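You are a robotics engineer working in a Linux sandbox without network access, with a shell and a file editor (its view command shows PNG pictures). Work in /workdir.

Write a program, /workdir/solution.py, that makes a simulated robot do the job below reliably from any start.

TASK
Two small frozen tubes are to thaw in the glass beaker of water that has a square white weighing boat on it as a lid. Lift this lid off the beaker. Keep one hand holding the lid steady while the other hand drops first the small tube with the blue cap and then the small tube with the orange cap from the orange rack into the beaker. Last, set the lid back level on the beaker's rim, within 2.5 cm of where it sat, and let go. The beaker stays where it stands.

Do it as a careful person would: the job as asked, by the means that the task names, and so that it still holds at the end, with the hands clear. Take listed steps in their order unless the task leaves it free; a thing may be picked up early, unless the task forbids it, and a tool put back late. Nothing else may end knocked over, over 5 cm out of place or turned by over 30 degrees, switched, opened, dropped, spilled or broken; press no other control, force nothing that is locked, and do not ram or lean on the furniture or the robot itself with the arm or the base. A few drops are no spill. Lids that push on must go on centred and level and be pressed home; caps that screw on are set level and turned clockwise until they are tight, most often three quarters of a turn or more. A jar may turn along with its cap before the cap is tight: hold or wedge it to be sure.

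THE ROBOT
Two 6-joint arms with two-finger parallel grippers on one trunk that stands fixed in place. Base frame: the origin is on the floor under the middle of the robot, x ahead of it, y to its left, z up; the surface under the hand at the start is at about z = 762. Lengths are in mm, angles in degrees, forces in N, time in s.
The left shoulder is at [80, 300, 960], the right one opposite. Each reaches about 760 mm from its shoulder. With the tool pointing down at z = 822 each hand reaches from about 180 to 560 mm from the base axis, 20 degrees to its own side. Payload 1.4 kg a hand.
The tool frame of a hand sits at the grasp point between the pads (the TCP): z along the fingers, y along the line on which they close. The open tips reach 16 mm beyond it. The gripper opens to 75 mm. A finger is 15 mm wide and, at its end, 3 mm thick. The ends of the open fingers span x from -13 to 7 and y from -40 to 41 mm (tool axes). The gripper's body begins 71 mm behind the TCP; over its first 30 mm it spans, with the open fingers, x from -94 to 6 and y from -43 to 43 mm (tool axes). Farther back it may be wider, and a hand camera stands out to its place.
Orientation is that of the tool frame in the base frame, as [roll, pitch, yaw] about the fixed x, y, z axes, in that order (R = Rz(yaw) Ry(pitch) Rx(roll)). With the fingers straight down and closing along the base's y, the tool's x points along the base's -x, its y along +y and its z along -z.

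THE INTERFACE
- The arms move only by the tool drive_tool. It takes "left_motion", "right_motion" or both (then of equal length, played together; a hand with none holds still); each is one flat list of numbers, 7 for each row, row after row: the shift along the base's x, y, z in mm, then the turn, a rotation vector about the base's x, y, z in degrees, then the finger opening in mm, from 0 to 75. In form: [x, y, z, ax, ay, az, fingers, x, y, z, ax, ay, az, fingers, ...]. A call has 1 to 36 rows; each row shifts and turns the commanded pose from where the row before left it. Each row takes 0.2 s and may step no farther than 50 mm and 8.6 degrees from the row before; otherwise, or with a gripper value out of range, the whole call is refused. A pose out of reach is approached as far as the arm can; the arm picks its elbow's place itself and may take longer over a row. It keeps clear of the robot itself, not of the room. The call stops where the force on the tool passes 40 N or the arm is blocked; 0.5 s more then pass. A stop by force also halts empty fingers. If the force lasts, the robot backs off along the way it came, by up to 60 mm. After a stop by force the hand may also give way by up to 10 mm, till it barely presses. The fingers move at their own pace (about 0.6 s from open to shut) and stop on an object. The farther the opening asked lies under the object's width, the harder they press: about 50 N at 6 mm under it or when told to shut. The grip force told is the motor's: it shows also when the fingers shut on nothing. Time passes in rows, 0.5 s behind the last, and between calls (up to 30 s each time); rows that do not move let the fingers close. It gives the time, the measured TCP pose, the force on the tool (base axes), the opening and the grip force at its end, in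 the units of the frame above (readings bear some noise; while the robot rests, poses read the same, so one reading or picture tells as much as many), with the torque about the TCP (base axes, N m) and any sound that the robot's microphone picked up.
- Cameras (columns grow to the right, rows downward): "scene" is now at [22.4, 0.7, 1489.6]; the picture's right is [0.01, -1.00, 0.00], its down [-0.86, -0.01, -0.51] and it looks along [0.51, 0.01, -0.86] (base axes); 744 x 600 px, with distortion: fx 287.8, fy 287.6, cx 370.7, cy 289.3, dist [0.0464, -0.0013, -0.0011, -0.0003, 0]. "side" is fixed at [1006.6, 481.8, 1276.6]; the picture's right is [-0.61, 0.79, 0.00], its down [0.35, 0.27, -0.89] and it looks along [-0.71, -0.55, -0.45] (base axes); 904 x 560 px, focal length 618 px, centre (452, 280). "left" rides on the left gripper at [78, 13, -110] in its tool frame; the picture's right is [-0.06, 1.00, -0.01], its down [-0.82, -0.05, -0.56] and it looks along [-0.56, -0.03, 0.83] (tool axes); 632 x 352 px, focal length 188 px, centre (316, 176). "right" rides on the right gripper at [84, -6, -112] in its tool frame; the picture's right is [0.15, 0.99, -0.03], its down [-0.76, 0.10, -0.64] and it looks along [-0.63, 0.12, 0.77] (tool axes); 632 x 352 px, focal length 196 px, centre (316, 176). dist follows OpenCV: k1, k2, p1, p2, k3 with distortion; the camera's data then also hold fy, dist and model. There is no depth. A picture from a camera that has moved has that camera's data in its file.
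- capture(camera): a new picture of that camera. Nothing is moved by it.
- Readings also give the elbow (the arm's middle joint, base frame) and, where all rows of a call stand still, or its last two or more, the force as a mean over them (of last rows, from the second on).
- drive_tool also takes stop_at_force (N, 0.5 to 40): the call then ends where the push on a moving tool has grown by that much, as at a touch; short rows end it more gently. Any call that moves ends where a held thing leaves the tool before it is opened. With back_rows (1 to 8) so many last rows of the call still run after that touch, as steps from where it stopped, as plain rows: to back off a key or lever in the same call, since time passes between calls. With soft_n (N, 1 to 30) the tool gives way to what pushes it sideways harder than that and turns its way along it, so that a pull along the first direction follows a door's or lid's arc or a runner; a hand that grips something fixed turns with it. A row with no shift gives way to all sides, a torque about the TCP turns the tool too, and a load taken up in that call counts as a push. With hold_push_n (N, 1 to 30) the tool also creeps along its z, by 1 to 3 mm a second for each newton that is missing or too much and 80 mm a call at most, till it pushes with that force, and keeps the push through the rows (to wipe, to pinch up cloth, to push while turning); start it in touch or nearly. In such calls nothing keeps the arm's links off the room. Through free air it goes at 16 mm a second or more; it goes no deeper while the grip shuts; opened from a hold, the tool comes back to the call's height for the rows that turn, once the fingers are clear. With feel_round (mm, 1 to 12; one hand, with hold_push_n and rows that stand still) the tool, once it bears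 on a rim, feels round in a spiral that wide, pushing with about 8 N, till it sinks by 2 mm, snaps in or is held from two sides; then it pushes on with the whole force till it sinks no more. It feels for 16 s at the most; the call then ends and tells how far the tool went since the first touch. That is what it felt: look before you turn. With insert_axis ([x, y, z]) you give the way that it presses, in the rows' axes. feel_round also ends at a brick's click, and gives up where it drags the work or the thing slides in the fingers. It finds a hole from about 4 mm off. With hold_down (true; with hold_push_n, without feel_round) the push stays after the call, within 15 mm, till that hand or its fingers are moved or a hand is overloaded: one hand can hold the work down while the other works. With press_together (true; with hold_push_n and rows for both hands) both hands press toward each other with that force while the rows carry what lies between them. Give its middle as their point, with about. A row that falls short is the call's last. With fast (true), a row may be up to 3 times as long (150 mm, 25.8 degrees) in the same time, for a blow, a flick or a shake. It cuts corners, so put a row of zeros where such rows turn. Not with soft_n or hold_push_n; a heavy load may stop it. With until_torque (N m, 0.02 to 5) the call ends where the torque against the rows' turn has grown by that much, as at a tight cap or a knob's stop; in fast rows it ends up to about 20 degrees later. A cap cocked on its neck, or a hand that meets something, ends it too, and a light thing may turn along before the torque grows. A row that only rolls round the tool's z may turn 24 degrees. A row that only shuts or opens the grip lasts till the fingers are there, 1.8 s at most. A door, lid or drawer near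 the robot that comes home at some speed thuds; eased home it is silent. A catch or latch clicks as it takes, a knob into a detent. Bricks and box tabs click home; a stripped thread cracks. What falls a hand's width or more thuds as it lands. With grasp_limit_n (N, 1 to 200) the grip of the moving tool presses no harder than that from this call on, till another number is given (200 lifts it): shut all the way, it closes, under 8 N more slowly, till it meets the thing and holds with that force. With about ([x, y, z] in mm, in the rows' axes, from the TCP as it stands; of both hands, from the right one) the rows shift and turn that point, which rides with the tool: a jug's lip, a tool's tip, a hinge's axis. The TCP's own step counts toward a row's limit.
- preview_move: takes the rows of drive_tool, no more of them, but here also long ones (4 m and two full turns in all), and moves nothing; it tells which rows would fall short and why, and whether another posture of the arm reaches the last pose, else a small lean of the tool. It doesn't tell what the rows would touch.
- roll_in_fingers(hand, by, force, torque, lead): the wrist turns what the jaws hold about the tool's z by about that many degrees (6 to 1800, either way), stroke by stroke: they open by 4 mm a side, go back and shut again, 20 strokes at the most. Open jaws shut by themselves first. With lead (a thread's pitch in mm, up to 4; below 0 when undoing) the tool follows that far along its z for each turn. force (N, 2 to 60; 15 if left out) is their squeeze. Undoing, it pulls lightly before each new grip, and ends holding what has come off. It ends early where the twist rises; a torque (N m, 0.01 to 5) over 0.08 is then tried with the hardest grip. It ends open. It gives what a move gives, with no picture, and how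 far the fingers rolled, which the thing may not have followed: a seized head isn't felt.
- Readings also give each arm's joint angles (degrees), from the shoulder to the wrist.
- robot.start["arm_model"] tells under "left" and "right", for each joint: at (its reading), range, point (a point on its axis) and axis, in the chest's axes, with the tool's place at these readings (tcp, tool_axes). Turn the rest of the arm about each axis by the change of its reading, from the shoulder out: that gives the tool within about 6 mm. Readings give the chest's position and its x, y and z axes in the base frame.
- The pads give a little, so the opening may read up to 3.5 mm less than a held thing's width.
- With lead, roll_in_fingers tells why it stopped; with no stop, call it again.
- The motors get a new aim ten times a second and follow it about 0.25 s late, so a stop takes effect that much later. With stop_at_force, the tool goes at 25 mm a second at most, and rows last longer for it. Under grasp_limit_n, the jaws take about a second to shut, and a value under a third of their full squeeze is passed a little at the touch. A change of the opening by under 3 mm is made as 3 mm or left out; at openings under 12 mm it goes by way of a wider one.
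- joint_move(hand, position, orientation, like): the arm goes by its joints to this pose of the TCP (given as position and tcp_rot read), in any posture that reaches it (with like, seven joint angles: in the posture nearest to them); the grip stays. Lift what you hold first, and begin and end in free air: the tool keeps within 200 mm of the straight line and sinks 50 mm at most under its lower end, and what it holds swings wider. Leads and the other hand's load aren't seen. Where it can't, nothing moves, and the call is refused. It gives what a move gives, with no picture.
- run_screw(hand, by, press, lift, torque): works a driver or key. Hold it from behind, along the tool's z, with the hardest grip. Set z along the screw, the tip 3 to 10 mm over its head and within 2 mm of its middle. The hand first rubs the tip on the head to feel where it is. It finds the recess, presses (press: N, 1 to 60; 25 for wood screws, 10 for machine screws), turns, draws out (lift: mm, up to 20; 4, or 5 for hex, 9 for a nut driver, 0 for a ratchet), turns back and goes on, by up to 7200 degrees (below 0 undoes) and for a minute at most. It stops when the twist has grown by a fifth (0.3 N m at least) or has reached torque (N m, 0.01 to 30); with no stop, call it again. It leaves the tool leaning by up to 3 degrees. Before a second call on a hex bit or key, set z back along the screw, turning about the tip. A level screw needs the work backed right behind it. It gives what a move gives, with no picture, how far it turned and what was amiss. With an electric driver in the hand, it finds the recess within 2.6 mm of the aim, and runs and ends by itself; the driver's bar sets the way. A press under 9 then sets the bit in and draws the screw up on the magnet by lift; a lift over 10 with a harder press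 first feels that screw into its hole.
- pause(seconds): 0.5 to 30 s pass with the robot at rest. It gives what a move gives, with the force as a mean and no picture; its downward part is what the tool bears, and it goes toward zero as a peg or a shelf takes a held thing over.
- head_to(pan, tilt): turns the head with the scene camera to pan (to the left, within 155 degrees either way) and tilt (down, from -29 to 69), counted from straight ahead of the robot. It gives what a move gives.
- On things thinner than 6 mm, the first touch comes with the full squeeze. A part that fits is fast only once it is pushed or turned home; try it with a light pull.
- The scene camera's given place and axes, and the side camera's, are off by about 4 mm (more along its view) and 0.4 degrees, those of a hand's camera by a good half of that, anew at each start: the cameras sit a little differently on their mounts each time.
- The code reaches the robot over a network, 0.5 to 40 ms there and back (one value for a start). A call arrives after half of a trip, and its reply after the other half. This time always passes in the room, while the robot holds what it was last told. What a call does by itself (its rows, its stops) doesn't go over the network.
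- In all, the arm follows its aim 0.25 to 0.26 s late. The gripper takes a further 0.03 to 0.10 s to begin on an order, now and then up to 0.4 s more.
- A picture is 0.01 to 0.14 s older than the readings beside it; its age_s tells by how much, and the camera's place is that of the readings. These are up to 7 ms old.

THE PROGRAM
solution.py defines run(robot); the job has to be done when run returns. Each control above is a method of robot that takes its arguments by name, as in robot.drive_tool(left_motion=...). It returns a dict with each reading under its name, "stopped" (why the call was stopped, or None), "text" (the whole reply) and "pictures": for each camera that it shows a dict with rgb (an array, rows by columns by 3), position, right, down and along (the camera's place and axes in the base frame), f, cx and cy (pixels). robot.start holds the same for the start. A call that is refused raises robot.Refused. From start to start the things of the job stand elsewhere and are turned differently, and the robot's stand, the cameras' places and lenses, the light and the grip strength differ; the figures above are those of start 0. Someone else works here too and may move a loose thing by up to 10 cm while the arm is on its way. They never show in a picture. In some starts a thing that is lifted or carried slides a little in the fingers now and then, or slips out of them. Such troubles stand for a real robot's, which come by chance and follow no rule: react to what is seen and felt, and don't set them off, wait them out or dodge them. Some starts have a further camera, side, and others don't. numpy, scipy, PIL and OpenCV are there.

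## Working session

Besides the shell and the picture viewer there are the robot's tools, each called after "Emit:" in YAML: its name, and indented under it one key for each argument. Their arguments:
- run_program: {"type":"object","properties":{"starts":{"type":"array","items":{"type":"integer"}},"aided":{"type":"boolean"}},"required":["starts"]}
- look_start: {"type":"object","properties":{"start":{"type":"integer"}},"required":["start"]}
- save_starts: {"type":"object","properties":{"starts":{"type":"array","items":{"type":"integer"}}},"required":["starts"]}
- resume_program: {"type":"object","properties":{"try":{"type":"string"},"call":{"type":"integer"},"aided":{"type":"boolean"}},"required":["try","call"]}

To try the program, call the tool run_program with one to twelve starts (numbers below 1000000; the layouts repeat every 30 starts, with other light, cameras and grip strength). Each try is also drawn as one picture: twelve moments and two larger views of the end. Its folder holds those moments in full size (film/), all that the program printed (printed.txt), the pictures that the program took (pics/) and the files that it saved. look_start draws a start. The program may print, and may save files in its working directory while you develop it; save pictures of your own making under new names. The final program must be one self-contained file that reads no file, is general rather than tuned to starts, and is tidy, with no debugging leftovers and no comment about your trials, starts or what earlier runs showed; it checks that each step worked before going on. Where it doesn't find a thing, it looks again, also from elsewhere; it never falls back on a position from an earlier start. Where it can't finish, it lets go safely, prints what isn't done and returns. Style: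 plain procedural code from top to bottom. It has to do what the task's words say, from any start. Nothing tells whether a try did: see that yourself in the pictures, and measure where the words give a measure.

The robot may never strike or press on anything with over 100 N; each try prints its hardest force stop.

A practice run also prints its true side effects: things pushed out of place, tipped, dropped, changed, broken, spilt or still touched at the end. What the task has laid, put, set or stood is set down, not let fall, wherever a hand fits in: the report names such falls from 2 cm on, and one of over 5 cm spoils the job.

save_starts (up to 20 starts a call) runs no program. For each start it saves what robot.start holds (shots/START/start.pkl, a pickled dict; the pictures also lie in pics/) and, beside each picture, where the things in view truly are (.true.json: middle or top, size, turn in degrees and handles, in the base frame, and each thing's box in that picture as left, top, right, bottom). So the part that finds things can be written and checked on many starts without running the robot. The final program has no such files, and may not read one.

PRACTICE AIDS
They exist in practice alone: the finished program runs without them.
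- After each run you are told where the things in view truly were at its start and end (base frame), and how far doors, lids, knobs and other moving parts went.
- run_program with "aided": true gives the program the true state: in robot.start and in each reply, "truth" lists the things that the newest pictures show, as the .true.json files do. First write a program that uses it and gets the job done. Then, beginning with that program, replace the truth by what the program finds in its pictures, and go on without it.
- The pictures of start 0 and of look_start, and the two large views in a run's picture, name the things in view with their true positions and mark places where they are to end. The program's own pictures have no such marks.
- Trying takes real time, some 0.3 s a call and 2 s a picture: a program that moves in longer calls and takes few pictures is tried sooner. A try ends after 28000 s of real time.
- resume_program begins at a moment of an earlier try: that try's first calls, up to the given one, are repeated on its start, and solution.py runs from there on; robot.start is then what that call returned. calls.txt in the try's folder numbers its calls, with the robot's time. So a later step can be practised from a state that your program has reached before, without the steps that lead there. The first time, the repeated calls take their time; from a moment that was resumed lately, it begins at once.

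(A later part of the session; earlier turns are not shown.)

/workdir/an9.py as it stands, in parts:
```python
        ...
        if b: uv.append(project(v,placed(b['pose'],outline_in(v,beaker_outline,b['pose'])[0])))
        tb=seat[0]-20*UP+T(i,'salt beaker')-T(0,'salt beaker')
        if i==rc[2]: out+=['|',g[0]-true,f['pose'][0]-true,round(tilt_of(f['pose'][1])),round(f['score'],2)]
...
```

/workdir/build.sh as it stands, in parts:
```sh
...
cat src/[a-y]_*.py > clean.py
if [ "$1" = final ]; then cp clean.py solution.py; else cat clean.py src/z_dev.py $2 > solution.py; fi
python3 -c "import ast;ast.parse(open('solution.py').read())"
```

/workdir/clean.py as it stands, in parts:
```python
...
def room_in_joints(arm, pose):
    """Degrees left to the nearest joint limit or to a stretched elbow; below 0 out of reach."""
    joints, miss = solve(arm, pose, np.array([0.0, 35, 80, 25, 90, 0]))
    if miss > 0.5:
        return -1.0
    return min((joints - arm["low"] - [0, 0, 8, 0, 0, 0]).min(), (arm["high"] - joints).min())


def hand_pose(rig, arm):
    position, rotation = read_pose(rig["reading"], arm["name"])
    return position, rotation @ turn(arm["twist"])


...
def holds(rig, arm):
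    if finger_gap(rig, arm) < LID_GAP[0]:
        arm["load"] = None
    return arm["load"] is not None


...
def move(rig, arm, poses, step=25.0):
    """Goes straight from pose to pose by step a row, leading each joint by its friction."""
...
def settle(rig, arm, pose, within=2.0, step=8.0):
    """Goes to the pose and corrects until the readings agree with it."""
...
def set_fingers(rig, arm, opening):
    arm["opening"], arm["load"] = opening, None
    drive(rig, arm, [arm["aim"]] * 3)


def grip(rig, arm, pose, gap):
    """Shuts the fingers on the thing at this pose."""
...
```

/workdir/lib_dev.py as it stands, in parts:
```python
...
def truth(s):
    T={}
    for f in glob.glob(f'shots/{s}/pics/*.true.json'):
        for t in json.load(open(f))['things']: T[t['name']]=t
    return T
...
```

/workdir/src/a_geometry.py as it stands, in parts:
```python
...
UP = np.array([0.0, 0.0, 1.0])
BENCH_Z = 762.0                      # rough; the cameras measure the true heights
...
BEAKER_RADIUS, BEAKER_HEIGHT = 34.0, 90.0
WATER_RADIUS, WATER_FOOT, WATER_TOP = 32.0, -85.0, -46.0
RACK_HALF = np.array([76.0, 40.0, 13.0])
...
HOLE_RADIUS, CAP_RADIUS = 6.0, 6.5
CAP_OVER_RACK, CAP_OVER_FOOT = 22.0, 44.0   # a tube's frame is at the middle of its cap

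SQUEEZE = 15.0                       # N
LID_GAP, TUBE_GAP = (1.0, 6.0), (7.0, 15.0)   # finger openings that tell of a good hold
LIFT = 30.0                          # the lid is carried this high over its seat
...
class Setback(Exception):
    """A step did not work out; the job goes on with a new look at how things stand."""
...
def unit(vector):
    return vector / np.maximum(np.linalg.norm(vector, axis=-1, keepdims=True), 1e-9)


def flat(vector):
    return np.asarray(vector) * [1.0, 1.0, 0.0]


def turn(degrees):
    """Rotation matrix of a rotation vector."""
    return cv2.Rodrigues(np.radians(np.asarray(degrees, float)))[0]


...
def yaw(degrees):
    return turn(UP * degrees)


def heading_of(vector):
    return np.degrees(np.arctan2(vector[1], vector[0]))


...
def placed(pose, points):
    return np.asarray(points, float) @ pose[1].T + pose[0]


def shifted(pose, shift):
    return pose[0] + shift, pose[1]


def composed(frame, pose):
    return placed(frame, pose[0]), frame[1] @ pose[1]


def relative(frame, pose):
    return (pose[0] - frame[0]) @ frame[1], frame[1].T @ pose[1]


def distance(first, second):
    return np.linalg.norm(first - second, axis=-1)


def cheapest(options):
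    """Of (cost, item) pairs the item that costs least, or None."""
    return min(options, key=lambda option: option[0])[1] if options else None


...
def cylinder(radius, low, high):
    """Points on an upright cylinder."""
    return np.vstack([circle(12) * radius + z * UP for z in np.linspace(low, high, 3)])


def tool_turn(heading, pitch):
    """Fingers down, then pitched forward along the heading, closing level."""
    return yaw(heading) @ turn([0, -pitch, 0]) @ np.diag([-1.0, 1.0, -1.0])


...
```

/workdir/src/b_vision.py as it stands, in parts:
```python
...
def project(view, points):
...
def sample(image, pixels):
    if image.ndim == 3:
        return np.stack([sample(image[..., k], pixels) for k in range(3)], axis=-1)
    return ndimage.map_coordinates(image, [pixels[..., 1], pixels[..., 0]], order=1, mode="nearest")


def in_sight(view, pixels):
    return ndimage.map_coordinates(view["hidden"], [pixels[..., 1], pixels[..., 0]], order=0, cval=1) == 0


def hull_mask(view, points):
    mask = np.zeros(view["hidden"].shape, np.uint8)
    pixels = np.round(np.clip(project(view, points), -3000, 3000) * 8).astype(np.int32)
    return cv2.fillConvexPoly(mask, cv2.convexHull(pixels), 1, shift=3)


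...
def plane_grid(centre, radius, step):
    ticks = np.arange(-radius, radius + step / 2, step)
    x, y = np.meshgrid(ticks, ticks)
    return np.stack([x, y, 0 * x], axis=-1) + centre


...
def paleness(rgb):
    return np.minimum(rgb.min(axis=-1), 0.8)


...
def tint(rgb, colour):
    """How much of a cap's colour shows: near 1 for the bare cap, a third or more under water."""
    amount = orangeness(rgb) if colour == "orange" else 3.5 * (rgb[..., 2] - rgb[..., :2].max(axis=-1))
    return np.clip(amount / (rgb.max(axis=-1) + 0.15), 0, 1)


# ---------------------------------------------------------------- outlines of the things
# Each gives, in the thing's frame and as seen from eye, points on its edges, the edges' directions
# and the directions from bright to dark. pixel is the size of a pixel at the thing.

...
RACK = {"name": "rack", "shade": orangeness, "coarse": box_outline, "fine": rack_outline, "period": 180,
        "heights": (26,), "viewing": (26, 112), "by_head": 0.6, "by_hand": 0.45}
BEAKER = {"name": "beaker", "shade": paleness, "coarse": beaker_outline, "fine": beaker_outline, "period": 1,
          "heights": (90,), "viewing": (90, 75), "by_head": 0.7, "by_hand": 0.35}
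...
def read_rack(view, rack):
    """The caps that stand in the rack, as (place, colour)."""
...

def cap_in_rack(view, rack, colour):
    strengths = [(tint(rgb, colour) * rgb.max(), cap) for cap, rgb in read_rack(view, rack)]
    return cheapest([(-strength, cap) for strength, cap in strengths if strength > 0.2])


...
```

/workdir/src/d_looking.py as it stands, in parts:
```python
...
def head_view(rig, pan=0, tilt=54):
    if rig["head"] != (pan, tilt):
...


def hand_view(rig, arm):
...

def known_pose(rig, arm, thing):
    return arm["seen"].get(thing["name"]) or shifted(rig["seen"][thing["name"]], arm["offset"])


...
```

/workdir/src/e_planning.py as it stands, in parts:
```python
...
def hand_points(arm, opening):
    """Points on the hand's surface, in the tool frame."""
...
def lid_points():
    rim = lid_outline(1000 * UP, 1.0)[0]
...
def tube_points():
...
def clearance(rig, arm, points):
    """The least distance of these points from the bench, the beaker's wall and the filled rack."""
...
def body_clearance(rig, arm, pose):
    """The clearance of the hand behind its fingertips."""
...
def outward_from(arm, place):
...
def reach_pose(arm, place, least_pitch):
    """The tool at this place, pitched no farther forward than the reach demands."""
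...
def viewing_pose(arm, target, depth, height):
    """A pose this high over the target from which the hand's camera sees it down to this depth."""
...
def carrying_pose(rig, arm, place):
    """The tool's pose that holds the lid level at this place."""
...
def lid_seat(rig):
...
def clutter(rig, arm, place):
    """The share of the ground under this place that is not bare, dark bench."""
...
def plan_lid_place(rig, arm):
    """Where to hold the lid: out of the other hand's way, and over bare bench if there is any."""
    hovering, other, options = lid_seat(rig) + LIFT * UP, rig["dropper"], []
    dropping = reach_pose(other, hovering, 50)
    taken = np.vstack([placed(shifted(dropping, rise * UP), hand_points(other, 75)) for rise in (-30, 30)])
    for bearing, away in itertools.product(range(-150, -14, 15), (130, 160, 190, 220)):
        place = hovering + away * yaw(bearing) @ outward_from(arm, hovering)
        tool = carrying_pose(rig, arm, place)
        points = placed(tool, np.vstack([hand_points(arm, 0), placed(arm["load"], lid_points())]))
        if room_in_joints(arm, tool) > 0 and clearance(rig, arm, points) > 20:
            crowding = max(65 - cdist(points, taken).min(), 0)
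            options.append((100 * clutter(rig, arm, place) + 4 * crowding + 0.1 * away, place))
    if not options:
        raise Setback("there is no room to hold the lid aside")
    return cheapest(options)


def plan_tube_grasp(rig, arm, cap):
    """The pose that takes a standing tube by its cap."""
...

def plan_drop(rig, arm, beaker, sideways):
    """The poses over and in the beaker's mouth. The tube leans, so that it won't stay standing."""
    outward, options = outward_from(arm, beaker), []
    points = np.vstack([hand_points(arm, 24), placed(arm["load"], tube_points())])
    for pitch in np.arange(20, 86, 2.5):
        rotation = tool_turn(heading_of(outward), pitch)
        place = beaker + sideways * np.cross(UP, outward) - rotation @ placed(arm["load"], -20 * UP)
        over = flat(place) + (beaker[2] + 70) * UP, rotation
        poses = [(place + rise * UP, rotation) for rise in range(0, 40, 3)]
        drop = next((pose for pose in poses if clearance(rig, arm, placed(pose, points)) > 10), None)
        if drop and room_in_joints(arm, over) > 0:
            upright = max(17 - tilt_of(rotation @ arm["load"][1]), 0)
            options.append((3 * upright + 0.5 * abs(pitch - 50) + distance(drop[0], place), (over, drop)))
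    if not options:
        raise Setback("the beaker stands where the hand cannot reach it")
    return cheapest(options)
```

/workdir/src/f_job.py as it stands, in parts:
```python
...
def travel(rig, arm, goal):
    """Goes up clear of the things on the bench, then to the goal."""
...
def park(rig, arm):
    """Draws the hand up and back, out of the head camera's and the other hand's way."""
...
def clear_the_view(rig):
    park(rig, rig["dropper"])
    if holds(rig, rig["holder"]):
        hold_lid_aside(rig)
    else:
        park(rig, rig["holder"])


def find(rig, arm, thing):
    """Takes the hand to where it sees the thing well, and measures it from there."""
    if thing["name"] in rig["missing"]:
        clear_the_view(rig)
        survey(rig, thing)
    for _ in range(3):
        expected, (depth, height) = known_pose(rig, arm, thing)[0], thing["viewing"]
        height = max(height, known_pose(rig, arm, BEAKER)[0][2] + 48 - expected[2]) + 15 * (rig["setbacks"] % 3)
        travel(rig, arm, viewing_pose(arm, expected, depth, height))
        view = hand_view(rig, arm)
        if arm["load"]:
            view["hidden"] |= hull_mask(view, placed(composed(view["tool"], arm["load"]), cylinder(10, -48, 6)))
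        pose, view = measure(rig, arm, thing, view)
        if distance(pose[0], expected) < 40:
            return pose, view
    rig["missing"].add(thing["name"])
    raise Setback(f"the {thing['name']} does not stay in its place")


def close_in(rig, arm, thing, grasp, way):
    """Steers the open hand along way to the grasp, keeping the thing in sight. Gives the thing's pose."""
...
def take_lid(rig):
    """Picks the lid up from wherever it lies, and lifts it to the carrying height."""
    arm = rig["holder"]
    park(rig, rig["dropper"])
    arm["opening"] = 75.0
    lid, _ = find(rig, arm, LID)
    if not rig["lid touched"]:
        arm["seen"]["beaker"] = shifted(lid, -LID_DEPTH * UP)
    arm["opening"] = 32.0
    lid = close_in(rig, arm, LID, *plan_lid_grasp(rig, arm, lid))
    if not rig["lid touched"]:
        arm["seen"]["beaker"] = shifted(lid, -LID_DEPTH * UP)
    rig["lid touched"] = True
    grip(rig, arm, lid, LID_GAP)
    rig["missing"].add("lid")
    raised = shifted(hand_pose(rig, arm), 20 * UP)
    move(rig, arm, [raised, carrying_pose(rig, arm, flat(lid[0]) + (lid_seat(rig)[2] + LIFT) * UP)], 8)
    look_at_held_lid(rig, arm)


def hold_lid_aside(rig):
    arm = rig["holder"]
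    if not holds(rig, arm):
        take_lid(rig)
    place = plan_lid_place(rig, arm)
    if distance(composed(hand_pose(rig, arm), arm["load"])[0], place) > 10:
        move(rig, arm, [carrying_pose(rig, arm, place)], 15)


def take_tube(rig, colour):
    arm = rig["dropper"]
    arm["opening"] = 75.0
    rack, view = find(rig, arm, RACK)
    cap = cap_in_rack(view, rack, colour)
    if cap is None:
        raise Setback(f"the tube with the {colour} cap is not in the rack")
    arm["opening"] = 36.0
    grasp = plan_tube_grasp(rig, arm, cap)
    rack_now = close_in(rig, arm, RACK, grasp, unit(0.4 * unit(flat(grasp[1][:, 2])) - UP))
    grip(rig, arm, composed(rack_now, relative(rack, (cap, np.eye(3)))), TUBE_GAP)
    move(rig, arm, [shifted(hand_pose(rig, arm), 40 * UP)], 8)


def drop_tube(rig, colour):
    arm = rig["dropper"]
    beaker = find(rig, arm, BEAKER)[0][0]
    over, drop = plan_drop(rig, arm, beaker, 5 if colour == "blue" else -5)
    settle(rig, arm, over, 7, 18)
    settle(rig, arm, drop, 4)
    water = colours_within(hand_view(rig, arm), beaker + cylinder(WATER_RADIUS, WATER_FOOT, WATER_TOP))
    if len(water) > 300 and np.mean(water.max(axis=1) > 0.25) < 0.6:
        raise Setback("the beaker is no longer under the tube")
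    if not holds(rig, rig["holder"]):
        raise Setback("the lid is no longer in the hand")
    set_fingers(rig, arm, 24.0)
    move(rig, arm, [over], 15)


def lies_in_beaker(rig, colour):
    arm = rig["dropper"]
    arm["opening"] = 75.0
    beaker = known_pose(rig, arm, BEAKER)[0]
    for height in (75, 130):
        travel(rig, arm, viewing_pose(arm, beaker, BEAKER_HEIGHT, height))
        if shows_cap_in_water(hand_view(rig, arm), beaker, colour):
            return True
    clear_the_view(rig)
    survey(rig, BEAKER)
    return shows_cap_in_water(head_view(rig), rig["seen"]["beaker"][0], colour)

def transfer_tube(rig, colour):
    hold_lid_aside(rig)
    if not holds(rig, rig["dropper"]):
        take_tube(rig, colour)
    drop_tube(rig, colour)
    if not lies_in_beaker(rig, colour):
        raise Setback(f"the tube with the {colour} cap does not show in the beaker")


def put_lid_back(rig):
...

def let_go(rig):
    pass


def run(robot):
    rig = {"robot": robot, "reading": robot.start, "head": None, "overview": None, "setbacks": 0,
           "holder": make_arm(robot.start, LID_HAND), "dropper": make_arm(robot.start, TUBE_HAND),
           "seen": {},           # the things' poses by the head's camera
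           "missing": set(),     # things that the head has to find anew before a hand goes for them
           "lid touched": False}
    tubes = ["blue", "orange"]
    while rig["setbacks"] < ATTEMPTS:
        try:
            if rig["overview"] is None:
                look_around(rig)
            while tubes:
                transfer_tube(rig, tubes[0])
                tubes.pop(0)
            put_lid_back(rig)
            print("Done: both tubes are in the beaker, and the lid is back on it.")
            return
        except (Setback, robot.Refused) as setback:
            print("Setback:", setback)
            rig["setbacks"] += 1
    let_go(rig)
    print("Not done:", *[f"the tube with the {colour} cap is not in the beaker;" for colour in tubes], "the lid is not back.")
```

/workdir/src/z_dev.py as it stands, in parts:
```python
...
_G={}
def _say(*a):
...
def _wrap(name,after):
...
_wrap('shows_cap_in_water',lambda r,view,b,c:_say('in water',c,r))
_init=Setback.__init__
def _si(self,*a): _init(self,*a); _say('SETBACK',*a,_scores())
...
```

```bash
cd /workdir && python3 - <<'E'
p='src/b_vision.py'; s=open(p).read()
s=s.replace('''def cap_in_rack(view, rack, colour):
    strengths = [(tint(rgb, colour) * rgb.max(), cap) for cap, rgb in read_rack(view, rack)]
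    return cheapest([(-strength, cap) for strength, cap in strengths if strength > 0.2])
''','''def lying_tube(view, colour, centre, radius):
    """The pose of a tube that lies at the height of centre and within radius of it, or None."""
    grid, patch = plane_grid(centre, radius + 48, 1.5), plane_grid(np.zeros(3), 48, 1.5)
    pixels = project(view, grid)
    rgb = sample(view["rgb"], pixels) * in_sight(view, pixels)[..., None]
    coloured, pale, options = brilliance(rgb, colour), paleness(rgb), []
    for heading in range(0, 360, 6):
        along, across = patch @ yaw(heading)[:, 0], np.abs(patch @ yaw(heading)[:, 1])
        cap = (np.abs(along) < 4) & (across < 5)
        body, beside = ((np.abs(along + 24) < 18) & (np.abs(across - out) < half) for out, half in ((0, 4), (11, 2.5)))
        score = np.maximum(cv2.filter2D(pale, -1, body / body.sum() - beside / beside.sum()), 0)
        score *= cv2.filter2D(coloured, -1, cap / cap.sum()) * (distance(grid, centre) < radius)
        if score.max() > 0.04:
            place = grid[np.unravel_index(score.argmax(), score.shape)]
            options.append((-score.max(), (place, yaw(heading) @ turn([0, 90, 0]))))
    return cheapest(options)
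''')
s=s.replace('''    return np.clip(amount / (rgb.max(axis=-1) + 0.15), 0, 1)
''','''    return np.clip(amount / (rgb.max(axis=-1) + 0.15), 0, 1)


def brilliance(rgb, colour):
    return tint(rgb, colour) * rgb.max(axis=-1)
''')
open(p,'w').write(s)

p='src/d_looking.py'; s=open(p).read()
s=s.replace('''def known_pose(''','''def over_rack(rack, place):
    return np.all(np.abs((place - rack[0]) @ rack[1])[:2] < RACK_HALF[:2])


def spot_fallen_tube(rig, colour):
    """Looks with the head for a tube that lies where nothing lay at first."""
    view, rack = head_view(rig), rig["seen"]["rack"]
    changed = cv2.blur(np.abs(view["rgb"] - rig["overview"]["rgb"]).max(axis=2), (2, 2)) > 0.15
    view["hidden"] = 1 - cv2.dilate(changed.astype(np.uint8), np.ones((7, 7)))
    view["hidden"] |= hull_mask(view, rig["seen"]["beaker"][0] + cylinder(BEAKER_RADIUS, WATER_FOOT, WATER_TOP))
    tube = lying_tube(view, colour, rack[0] + CAP_RADIUS * UP, 100)
    if tube and over_rack(rack, placed(tube, TUBE_MIDDLE)):
        return tube
    between = flat(rack[0] + rig["seen"]["beaker"][0]) / 2
    return lying_tube(view, colour, between + (BENCH_Z + CAP_RADIUS) * UP, 380)


def known_pose(''')
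open(p,'w').write(s)

p='src/a_geometry.py'; s=open(p).read()
s=s.replace('''   # a tube's frame is at the middle of its cap
''','''   # a tube's frame is at the middle of its cap
TUBE_MIDDLE = np.array([0.0, 0.0, -20.0])
''')
open(p,'w').write(s)

p='src/e_planning.py'; s=open(p).read()
s=s.replace('placed(arm["load"], -20 * UP)','placed(arm["load"], TUBE_MIDDLE)')
s=s.replace('''    dropping = reach_pose(other, hovering, 50)
    taken = np.vstack([placed(shifted(dropping, rise * UP), hand_points(other, 75)) for rise in (-30, 30)])
''','''    stations = hovering - 30 * UP, hovering + 30 * UP, known_pose(rig, arm, RACK)[0] + 90 * UP
    taken = np.vstack([placed(reach_pose(other, station, 50), hand_points(other, 75)) for station in stations])
''')
s=s.replace('''def plan_drop(''','''def plan_pick_up(rig, arm, tube, standing):
    """The pose that takes a lying tube by its middle, with the fingertips on what it lies on."""
    middle, options = placed(tube, TUBE_MIDDLE), []
    on_rack = over_rack(known_pose(rig, arm, RACK), middle)
    tips = np.array([point for point in hand_points(arm, 28) if point[2] > -20])
    for end, skew, pitch in itertools.product((0, 180), range(-45, 46, 15), range(0, 51, 5)):
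        heading = heading_of(tube[1][:, 2]) + end + skew
        rotation = tool_turn(heading, pitch)
        pose = middle - flat(rotation @ [0, 0, 11]) - (CAP_RADIUS + (tips @ rotation[2]).min()) * UP, rotation
        ahead = yaw(heading)[:, 0] @ outward_from(arm, middle)
        if ahead < -0.3 or body_clearance(rig, arm, pose) < 3:
            continue
        if any(distance(flat(placed(pose, tips)), flat(cap)).min() < CAP_RADIUS + 2 for cap in standing):
            continue
        room = room_in_joints(arm, shifted(pose, 40 * UP))
        if room > 0 and (on_rack or clearance(rig, arm, placed(pose, tips) + 10 * UP) > 3):
            options.append((3 * abs(skew) + abs(pitch - 15) + max(10 - room, 0) - 10 * ahead, pose))
    if not options:
        raise Setback("the tube lies where the hand cannot take it")
    return cheapest(options)


def plan_set_down(rig, arm, outline):
    """The pose that sets the held thing on bare bench near by."""
    tool, options = hand_pose(rig, arm), []
    points = np.vstack([hand_points(arm, 28), placed(arm["load"], outline)])
    bench = known_pose(rig, arm, BEAKER)[0][2] - BEAKER_HEIGHT
    for place in plane_grid(flat(known_pose(rig, arm, BEAKER)[0]), 240, 60).reshape(-1, 3):
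        rotation = yaw(heading_of(outward_from(arm, place)) - heading_of(outward_from(arm, tool[0]))) @ tool[1]
        pose = place + (bench + 1 - (points @ rotation[2]).min()) * UP, rotation
        if clearance(rig, arm, placed(pose, points) + 30 * UP) > 25 and room_in_joints(arm, shifted(pose, 130 * UP)) > 0:
            options.append((2000 * clutter(rig, arm, placed(pose, arm["load"][0])) + distance(pose[0], tool[0]), pose))
    if not options:
        raise Setback("there is no free place on the bench")
    return cheapest(options)


def plan_drop(''')
open(p,'w').write(s)

p='src/f_job.py'; s=open(p).read()
s=s.replace('''        view = hand_view(rig, arm)
        if arm["load"]:
''','''        if not arm["load"] and arm["opening"] < 75:
            set_fingers(rig, arm, 75.0)
        view = hand_view(rig, arm)
        if arm["load"]:
''')
s=s.replace('''    park(rig, rig["dropper"])
    arm["opening"] = 75.0
''','''    park(rig, rig["dropper"])
''')
s=s.replace('''    place = plan_lid_place(rig, arm)
    if distance(composed(hand_pose(rig, arm), arm["load"])[0], place) > 10:
        move(rig, arm, [carrying_pose(rig, arm, place)], 15)
''','''    lid = composed(hand_pose(rig, arm), arm["load"])[0]
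    if distance(flat(lid), flat(lid_seat(rig))) < 120:
        raised = flat(lid) + (lid_seat(rig)[2] + LIFT) * UP
        move(rig, arm, [carrying_pose(rig, arm, place) for place in (raised, plan_lid_place(rig, arm))], 15)
''')
a=s.index('def take_tube('); b=s.index('def drop_tube(')
s=s[:a]+'''def take_tube(rig, colour):
    """Takes the tube from the rack, or from where it has fallen. Tells whether it was found."""
    arm = rig["dropper"]
    rack, view = find(rig, arm, RACK)
    caps = read_rack(view, rack)
    cap = cheapest([(-brilliance(rgb, colour), place) for place, rgb in caps if brilliance(rgb, colour) > 0.2])
    if cap is None or colour in rig["touched"]:
        clear_the_view(rig)
        fallen = spot_fallen_tube(rig, colour)
        if fallen:
            pick_up_tube(rig, colour, shifted(fallen, arm["offset"]), [place for place, _ in caps])
        if fallen or cap is None:
            return bool(fallen)
    arm["opening"] = 36.0
    grasp = plan_tube_grasp(rig, arm, cap)
    rack_now = close_in(rig, arm, RACK, grasp, unit(0.4 * unit(flat(grasp[1][:, 2])) - UP))
    rig["touched"].add(colour)
    grip(rig, arm, composed(rack_now, relative(rack, (cap, np.eye(3)))), TUBE_GAP)
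    move(rig, arm, [shifted(hand_pose(rig, arm), 40 * UP)], 8)
    return True


def pick_up_tube(rig, colour, tube, standing):
    arm = rig["dropper"]
    travel(rig, arm, viewing_pose(arm, placed(tube, TUBE_MIDDLE), 0, 125))
    tube = lying_tube(hand_view(rig, arm), colour, tube[0], 50)
    if tube is None:
        raise Setback(f"the hand does not see the fallen tube with the {colour} cap")
    standing = [cap for cap in standing if distance(flat(placed(tube, tube_points())), flat(cap)).min() > 6]
    grasp = relative(tube, plan_pick_up(rig, arm, tube, standing))
    arm["opening"] = 28.0
    settle(rig, arm, shifted(composed(tube, grasp), 35 * UP), 5, 15)
    tube = lying_tube(hand_view(rig, arm), colour, tube[0], 12) or tube
    settle(rig, arm, shifted(composed(tube, grasp), 15 * UP), 2.5)
    move(rig, arm, [shifted(composed(tube, grasp), -3 * UP)], 5)
    grip(rig, arm, tube, TUBE_GAP)
    move(rig, arm, [shifted(hand_pose(rig, arm), 35 * UP)], 8)


'''+s[b:]
s=s.replace('''    if not holds(rig, rig["dropper"]):
        take_tube(rig, colour)
    drop_tube(rig, colour)
''','''    if holds(rig, rig["dropper"]) or take_tube(rig, colour):
        drop_tube(rig, colour)
''')
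s=s.replace('not rig["lid touched"]','"lid" not in rig["touched"]').replace('rig["lid touched"] = True','rig["touched"].add("lid")')
s=s.replace('"lid touched": False}','"touched": set()}     # things that a hand has gripped, so that they may lie anywhere')
s=s.replace('''def let_go(rig):
    pass
''','''def let_go(rig, arm, outline):
    """Sets down on the bench what the hand still holds, and draws the hand back."""
    if holds(rig, arm):
        pose = plan_set_down(rig, arm, outline)
        travel(rig, arm, shifted(pose, 130 * UP))
        move(rig, arm, [pose], 10)
        set_fingers(rig, arm, 28.0)
    park(rig, arm)


def give_up(rig, tubes):
    undone = [f"the tube with the {colour} cap is not in the beaker" for colour in tubes]
    undone.append("the lid is not back on the beaker" if "lid" in rig["touched"] else "the lid was not lifted")
    for _ in range(2):
        try:
            let_go(rig, rig["dropper"], tube_points())
            if holds(rig, rig["holder"]):
                put_lid_back(rig)
                undone.pop()
        except (Setback, rig["robot"].Refused) as setback:
            print("Setback:", setback)
    try:
        let_go(rig, rig["holder"], lid_points())
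    except (Setback, rig["robot"].Refused) as setback:
        print("Setback:", setback)
    print("Not done:", "; ".join(undone) or "nothing")
''')
a=s.index('    let_go(rig)\n    print("Not done:", *')
s=s[:a]+'    give_up(rig, tubes)\n'
open(p,'w').write(s)
p='src/d_looking.py'; s=open(p).read()
s=s.replace('rig["lid touched"]','"lid" in rig["touched"]'); open(p,'w').write(s)
p='src/z_dev.py'; s=open(p).read()
s=s.replace("_init=Setback","""def _a_lying(r,view,colour,*a):
    _say('lying',colour,r and (r[0],round(heading_of(r[1][:,2]))))
    if r: _G['fits'].append((len(_G['r'].L)-1,['TUBE%d'%r[0][2]],0,project(view,placed(r,tube_points())),r))
_wrap('lying_tube',_a_lying)
_init=Setback""")
open(p,'w').write(s)
E
cat > inject.py <<'E'

# dev only: open the fingers part way through one carrying move
PLAN=__PLAN__
_drive=drive
def drive(rig,arm,aims):
    key=_G.setdefault('key',min(PLAN,key=lambda k:distance(np.array(k,float),rig['seen']['beaker'][0][:2]))) if 'beaker' in rig['seen'] else None
    if key and arm['load']:
        n=_G[arm['name']]=_G.get(arm['name'],0)+1
        for hand,nth,share in PLAN[key]:
            if hand==arm['name'] and nth==n:
                k=max(int((len(aims)-2)*share),1); load=arm['load']
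                _drive(rig,arm,aims[:k]); arm['load']=None; arm['opening']=30.0
                _say('INJECT',hand,hand_pose(rig,arm)[0]); _drive(rig,arm,[aims[k-1]]*3); arm['opening']=0.0
                _drive(rig,arm,[aims[k-1]]*3); arm['load']=load
                return _drive(rig,arm,aims[k:])
    return _drive(rig,arm,aims)
E
cat > inj.sh <<'E'
#!/bin/bash
# usage: inj.sh "{layout:[(hand,nth loaded drive,share)],...}"
cd /workdir; python3 - "$1" <<'P'
import sys; from lib_dev import *
plan={tuple(truth(s)['salt beaker']['centre'][:2]):v for s,v in eval(sys.argv[1]).items()}
open('v/inj.py','w').write(open('inject.py').read().replace('__PLAN__',repr(plan)))
P
./build.sh dev v/inj.py
E
chmod +x inj.sh
./inj.sh "{0:[('left',2,.6)],7:[('left',1,1.0)],8:[('right',1,1.0)],5:[('right',2,1.0)],19:[('left',2,.9)]}"; python3 -c "
from lib_dev import *
print({s:truth(s)['salt beaker']['centre'][:2] for s in range(20)})" | sed 's/\.0//g'
```

```text
{0: [518, -221], 1: [551, -101], 2: [488, -144], 3: [598, -131], 4: [522, -160], 5: [516, 78], 6: [579, -138], 7: [470, -175], 8: [674, -3], 9: [537, -168], 10: [484, -199], 11: [532, -145], 12: [525, -90], 13: [489, -134], 14: [615, -134], 15: [514, -49], 16: [475, -22], 17: [476, -163], 18: [639, -177], 19: [634, -140]}
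```

Emit:
run_program:
  starts: [60,67,68,65,79]
  aided: true

```text
start 60: the program ran to its end; ended at 175 s after 91 calls; force stops 0; side effects: none; picture: runs/009_start60/film.png
truly, at the start (base frame, mm): weighing boat middle [518.0, -221.0, 862.0], turned 52.0 degrees; frozen buffer tube middle [640.0, 209.0, 786.0], turned 75.0 degrees; salt beaker middle [518.0, -221.0, 807.0], turned 52.0 degrees; master mix tube middle [643.0, 161.0, 786.0], turned -96.0 degrees; cell suspension tube cap middle [627.0, 372.0, 810.0], turned -71.0 degrees; water blank tube cap middle [636.0, 257.0, 810.0], turned -111.0 degrees; cell suspension tube middle [627.0, 372.0, 786.0], turned -71.0 degrees; water blank tube middle [636.0, 257.0, 786.0], turned -111.0 degrees; library tube cap middle [623.0, 419.0, 810.0], turned -65.0 degrees; frozen buffer tube cap middle [640.0, 209.0, 810.0], turned 75.0 degrees; library tube middle [623.0, 419.0, 786.0], turned -65.0 degrees; dna tube cap middle [618.0, 467.0, 810.0], turned -109.0 degrees; master mix tube cap middle [643.0, 161.0, 810.0], turned -96.0 degrees; sample rack middle [648.0, 410.0, 775.0], turned -84.0 degrees; dna tube middle [618.0, 467.0, 786.0], turned -109.0 degrees; digest tube cap middle [675.0, 376.0, 810.0], turned -107.0 degrees
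truly, at the end (base frame, mm): weighing boat middle [520.0, -220.0, 862.0], turned 52.0 degrees; frozen buffer tube middle [524.0, -211.0, 772.0], turned 27.0 degrees; salt beaker middle [518.0, -221.0, 807.0], turned 52.0 degrees; master mix tube middle [511.0, -226.0, 772.0], turned -162.0 degrees; master mix tube cap middle [503.0, -203.0, 772.0], turned -162.0 degrees; frozen buffer tube cap middle [537.0, -233.0, 772.0], turned 27.0 degrees; cell suspension tube cap middle [627.0, 372.0, 810.0], turned -71.0 degrees; library tube cap middle [623.0, 419.0, 810.0], turned -65.0 degrees; dna tube cap middle [618.0, 467.0, 810.0], turned -109.0 degrees; cell suspension tube middle [627.0, 372.0, 786.0], turned -71.0 degrees; water blank tube cap middle [635.0, 261.0, 810.0], turned -112.0 degrees; library tube middle [623.0, 419.0, 786.0], turned -65.0 degrees; dna tube middle [618.0, 467.0, 786.0], turned -109.0 degrees; water blank tube middle [635.0, 261.0, 786.0], turned -112.0 degrees; sample rack middle [648.0, 410.0, 775.0], turned -84.0 degrees; digest tube cap middle [675.0, 376.0, 810.0], turned -107.0 degrees
truly, parts that move: top tube drawer slides from 0 (shut) to 440 (open) mm: 0 at the start, 0 to 0 on the way, 0 at the end; small tip box lid turns from 0 (shut) to 115 (open) degrees: -0 at the start, -0 to -0 on the way, -0 at the end
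Setback: the left hand lost what it held
Done: both tubes are in the beaker, and the lid is back on it.

start 67: the program ran to its end; ended at 194 s after 101 calls; force stops 1, the hardest at 40 N; side effects: none; picture: runs/009_start67/film.png
truly, at the start (base frame, mm): weighing boat middle [470.0, -175.0, 854.0], turned 52.0 degrees; frozen buffer tube middle [638.0, 76.0, 778.0], turned -150.0 degrees; salt beaker middle [470.0, -175.0, 799.0], turned 52.0 degrees; master mix tube middle [653.0, 30.0, 778.0], turned 128.0 degrees; dna tube cap middle [609.0, 350.0, 802.0], turned -107.0 degrees; library tube cap middle [615.0, 302.0, 802.0], turned -63.0 degrees; cell suspension tube cap middle [622.0, 255.0, 802.0], turned -69.0 degrees; library tube middle [615.0, 302.0, 778.0], turned -63.0 degrees; cell suspension tube middle [622.0, 255.0, 778.0], turned -69.0 degrees; sample rack middle [641.0, 294.0, 767.0], turned -82.0 degrees; water blank tube cap middle [623.0, 121.0, 802.0], turned -97.0 degrees; digest tube cap middle [670.0, 262.0, 802.0], turned -105.0 degrees; water blank tube middle [623.0, 121.0, 778.0], turned -97.0 degrees
truly, at the end (base frame, mm): weighing boat middle [470.0, -176.0, 854.0], turned 52.0 degrees; frozen buffer tube middle [478.0, -173.0, 764.0], turned -132.0 degrees; salt beaker middle [470.0, -175.0, 799.0], turned 52.0 degrees; master mix tube middle [458.0, -181.0, 769.0], turned -34.0 degrees; master mix tube cap middle [455.0, -158.0, 776.0], turned -34.0 degrees; frozen buffer tube cap middle [460.0, -157.0, 764.0], turned -132.0 degrees; dna tube cap middle [609.0, 350.0, 802.0], turned -107.0 degrees; library tube cap middle [615.0, 302.0, 802.0], turned -63.0 degrees; dna tube middle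 [609.0, 350.0, 778.0], turned -107.0 degrees; cell suspension tube cap middle [622.0, 255.0, 802.0], turned -69.0 degrees; library tube middle [615.0, 302.0, 778.0], turned -63.0 degrees; cell suspension tube middle [622.0, 255.0, 778.0], turned -69.0 degrees; bead tube cap middle [656.0, 357.0, 802.0], turned -93.0 degrees; fresh tube cap middle [663.0, 309.0, 802.0], turned -99.0 degrees; sample rack middle [641.0, 294.0, 767.0], turned -82.0 degrees; bead tube middle [656.0, 357.0, 778.0], turned -93.0 degrees
truly, parts that move: small tip box lid turns from 0 (shut) to 115 (open) degrees: -0 at the start, -0 to -0 on the way, -0 at the end; top tube drawer slides from 0 (shut) to 440 (open) mm: 0 at the start, 0 to 0 on the way, 0 at the end; medium tip box lid turns from 0 (shut) to 115 (open) degrees: 105.1 at the start, 105.1 to 105.1 on the way, 105.1 at the end
Setback: the left hand lost what it held
Setback: stopped in row 1 (left hand): the force on the tool passed its limit at 40 N (the readings are from after the stop); the commanded pose is now the measured one
Done: both tubes are in the beaker, and the lid is back on it.

start 68: the program ran to its end; ended at 161 s after 86 calls; force stops 0; side effects: none; picture: runs/009_start68/film.png
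truly, at the start (base frame, mm): weighing boat middle [674.0, -3.0, 853.0], turned 74.0 degrees; frozen buffer tube middle [561.0, 302.0, 777.0], turned -134.0 degrees; salt beaker middle [674.0, -3.0, 798.0], turned 74.0 degrees; master mix tube middle [591.0, 264.0, 777.0], turned 171.0 degrees; cell suspension tube cap middle [441.0, 403.0, 801.0], turned -25.0 degrees; library tube cap middle [403.0, 433.0, 801.0], turned -19.0 degrees; water blank tube cap middle [531.0, 339.0, 801.0], turned -76.0 degrees; dna tube cap middle [365.0, 462.0, 801.0], turned -63.0 degrees; cell suspension tube middle [441.0, 403.0, 777.0], turned -25.0 degrees; frozen buffer tube cap middle [561.0, 302.0, 801.0], turned -134.0 degrees; library tube middle [403.0, 433.0, 777.0], turned -19.0 degrees; water blank tube middle [531.0, 339.0, 777.0], turned -76.0 degrees; master mix tube cap middle [591.0, 264.0, 801.0], turned 171.0 degrees; dna tube middle [365.0, 462.0, 777.0], turned -63.0 degrees; digest tube cap middle [471.0, 441.0, 801.0], turned -61.0 degrees; fresh tube cap middle [433.0, 471.0, 801.0], turned -55.0 degrees
truly, at the end (base frame, mm): weighing boat middle [679.0, -5.0, 853.0], turned 77.0 degrees; frozen buffer tube middle [686.0, 0.0, 763.0], turned -136.0 degrees; salt beaker middle [675.0, -4.0, 798.0], turned 74.0 degrees; master mix tube middle [665.0, -13.0, 763.0], turned 24.0 degrees; dna tube cap middle [365.0, 462.0, 801.0], turned -63.0 degrees; library tube cap middle [403.0, 433.0, 801.0], turned -19.0 degrees; cell suspension tube cap middle [441.0, 403.0, 801.0], turned -25.0 degrees; dna tube middle [365.0, 462.0, 777.0], turned -63.0 degrees; library tube middle [403.0, 433.0, 777.0], turned -19.0 degrees; bead tube cap middle [395.0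, 500.0, 801.0], turned -49.0 degrees; fresh tube cap middle [433.0, 471.0, 801.0], turned -55.0 degrees; used tip pot middle [246.0, 526.0, 803.0], turned -41.0 degrees; cell suspension tube middle [441.0, 403.0, 777.0], turned -25.0 degrees; digest tube cap middle [471.0, 441.0, 801.0], turned -61.0 degrees; sample rack middle [427.0, 444.0, 766.0], turned -38.0 degrees; bead tube middle [395.0, 500.0, 777.0], turned -49.0 degrees
truly, parts that move: small tip box lid turns from 0 (shut) to 115 (open) degrees: -0 at the start, -0 to -0 on the way, -0 at the end; mini spinner power switch turns from 0 (shut) to 22 (open) degrees: 22 at the start, 22 to 22 on the way, 22 at the end; block heater heat dial turns from 0 (shut) to 240 (open) degrees: 0 at the start, 0 to 0 on the way, 0 at the end; block heater power switch turns from 0 (shut) to 22 (open) degrees: -0 at the start, -0 to -0 on the way, -0 at the end
Setback: the right hand lost what it held
Done: both tubes are in the beaker, and the lid is back on it.

start 65: the program ran to its end; ended at 161 s after 86 calls; force stops 0; side effects: none; picture: runs/009_start65/film.png
truly, at the start (base frame, mm): weighing boat middle [516.0, 78.0, 853.0], turned -123.0 degrees; frozen buffer tube middle [456.0, 242.0, 776.0], turned -91.0 degrees; salt beaker middle [516.0, 78.0, 798.0], turned -123.0 degrees; master mix tube middle [479.0, 200.0, 776.0], turned 1.0 degrees; cell suspension tube cap middle [329.0, 370.0, 801.0], turned -82.0 degrees; digest tube cap middle [377.0, 366.0, 801.0], turned -118.0 degrees; water blank tube cap middle [433.0, 284.0, 801.0], turned -86.0 degrees; library tube cap middle [333.0, 418.0, 801.0], turned -76.0 degrees; cell suspension tube middle [329.0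, 370.0, 776.0], turned -82.0 degrees; frozen buffer tube cap middle [456.0, 242.0, 801.0], turned -91.0 degrees; fresh tube cap middle [381.0, 414.0, 801.0], turned -112.0 degrees; digest tube middle [377.0, 366.0, 776.0], turned -118.0 degrees; water blank tube middle [433.0, 284.0, 776.0], turned -86.0 degrees; primer tube cap middle [475.0, 307.0, 801.0], turned -72.0 degrees; library tube middle [333.0, 418.0, 776.0], turned -76.0 degrees; sample rack middle [356.0, 404.0, 766.0], turned -95.0 degrees
truly, at the end (base frame, mm): weighing boat middle [514.0, 78.0, 853.0], turned -120.0 degrees; frozen buffer tube middle [517.0, 77.0, 762.0], turned -126.0 degrees; salt beaker middle [516.0, 78.0, 798.0], turned -123.0 degrees; master mix tube middle [518.0, 76.0, 772.0], turned -74.0 degrees; cell suspension tube cap middle [329.0, 370.0, 801.0], turned -82.0 degrees; library tube cap middle [333.0, 418.0, 801.0], turned -76.0 degrees; digest tube cap middle [377.0, 366.0, 801.0], turned -118.0 degrees; fresh tube cap middle [381.0, 414.0, 801.0], turned -112.0 degrees; cell suspension tube middle [329.0, 370.0, 776.0], turned -82.0 degrees; dna tube cap middle [337.0, 466.0, 801.0], turned -120.0 degrees; library tube middle [333.0, 418.0, 776.0], turned -76.0 degrees; digest tube middle [377.0, 366.0, 776.0], turned -118.0 degrees; bead tube cap middle [385.0, 462.0, 801.0], turned -106.0 degrees; sample rack middle [356.0, 404.0, 766.0], turned -95.0 degrees; water blank tube cap middle [432.0, 284.0, 801.0], turned -86.0 degrees; fresh tube middle [381.0, 414.0, 776.0], turned -112.0 degrees
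truly, parts that move: small tip box lid turns from 0 (shut) to 115 (open) degrees: -0 at the start, -0 to -0 on the way, -0 at the end
Setback: the right hand lost what it held
Done: both tubes are in the beaker, and the lid is back on it.

start 79: the program ran to its end; ended at 328 s after 165 calls; force stops 0; side effects: none; picture: runs/009_start79/film.png
truly, at the start (base frame, mm): weighing boat middle [634.0, -141.0, 850.0], turned -101.0 degrees; frozen buffer tube middle [537.0, 183.0, 774.0], turned 142.0 degrees; salt beaker middle [634.0, -141.0, 795.0], turned -101.0 degrees; master mix tube middle [567.0, 146.0, 774.0], turned -21.0 degrees; cell suspension tube cap middle [422.0, 306.0, 798.0], turned -34.0 degrees; library tube cap middle [389.0, 341.0, 798.0], turned -28.0 degrees; water blank tube cap middle [507.0, 221.0, 798.0], turned -76.0 degrees; dna tube cap middle [356.0, 375.0, 798.0], turned -72.0 degrees; cell suspension tube middle [422.0, 306.0, 774.0], turned -34.0 degrees; library tube middle [389.0, 341.0, 774.0], turned -28.0 degrees; frozen buffer tube cap middle [537.0, 183.0, 798.0], turned 142.0 degrees; water blank tube middle [507.0, 221.0, 774.0], turned -76.0 degrees; dna tube middle [356.0, 375.0, 774.0], turned -72.0 degrees; digest tube cap middle [457.0, 338.0, 798.0], turned -70.0 degrees; fresh tube cap middle [424.0, 373.0, 798.0], turned -64.0 degrees; sample rack middle [415.0, 348.0, 763.0], turned -47.0 degrees
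truly, at the end (base frame, mm): weighing boat middle [637.0, -139.0, 850.0], turned -102.0 degrees; frozen buffer tube middle [633.0, -141.0, 760.0], turned 54.0 degrees; salt beaker middle [634.0, -141.0, 795.0], turned -101.0 degrees; master mix tube middle [624.0, -151.0, 765.0], turned 6.0 degrees; dna tube cap middle [356.0, 375.0, 798.0], turned -72.0 degrees; library tube cap middle [389.0, 341.0, 798.0], turned -28.0 degrees; bead tube cap middle [391.0, 408.0, 798.0], turned -58.0 degrees; dna tube middle [356.0, 375.0, 774.0], turned -72.0 degrees; fresh tube cap middle [424.0, 373.0, 798.0], turned -64.0 degrees; cell suspension tube cap middle [422.0, 306.0, 798.0], turned -34.0 degrees; library tube middle [389.0, 341.0, 774.0], turned -28.0 degrees; bead tube middle [391.0, 408.0, 774.0], turned -58.0 degrees; digest tube cap middle [457.0, 338.0, 798.0], turned -70.0 degrees; fresh tube middle [424.0, 373.0, 774.0], turned -64.0 degrees; cell suspension tube middle [422.0, 306.0, 774.0], turned -34.0 degrees; sample rack middle [415.0, 348.0, 763.0], turned -47.0 degrees
truly, parts that move: small tip box lid turns from 0 (shut) to 115 (open) degrees: -0 at the start, -0 to -0 on the way, -0 at the end
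Setback: the left hand lost what it held
Setback: stopped in row 9 (left hand): the held thing left the tool; the commanded pose is now the measured one
Setback: the tube with the orange cap does not show in the beaker
Setback: the way of the left hand leads out of its reach
Setback: the way of the left hand leads out of its reach
Setback: the tube lies where the hand cannot take it
Setback: the way of the left hand leads out of its reach
Setback: the tube lies where the hand cannot take it
Setback: the left hand got no good hold
Setback: the way of the left hand leads out of its reach
Not done: the tube with the orange cap is not in the beaker
```

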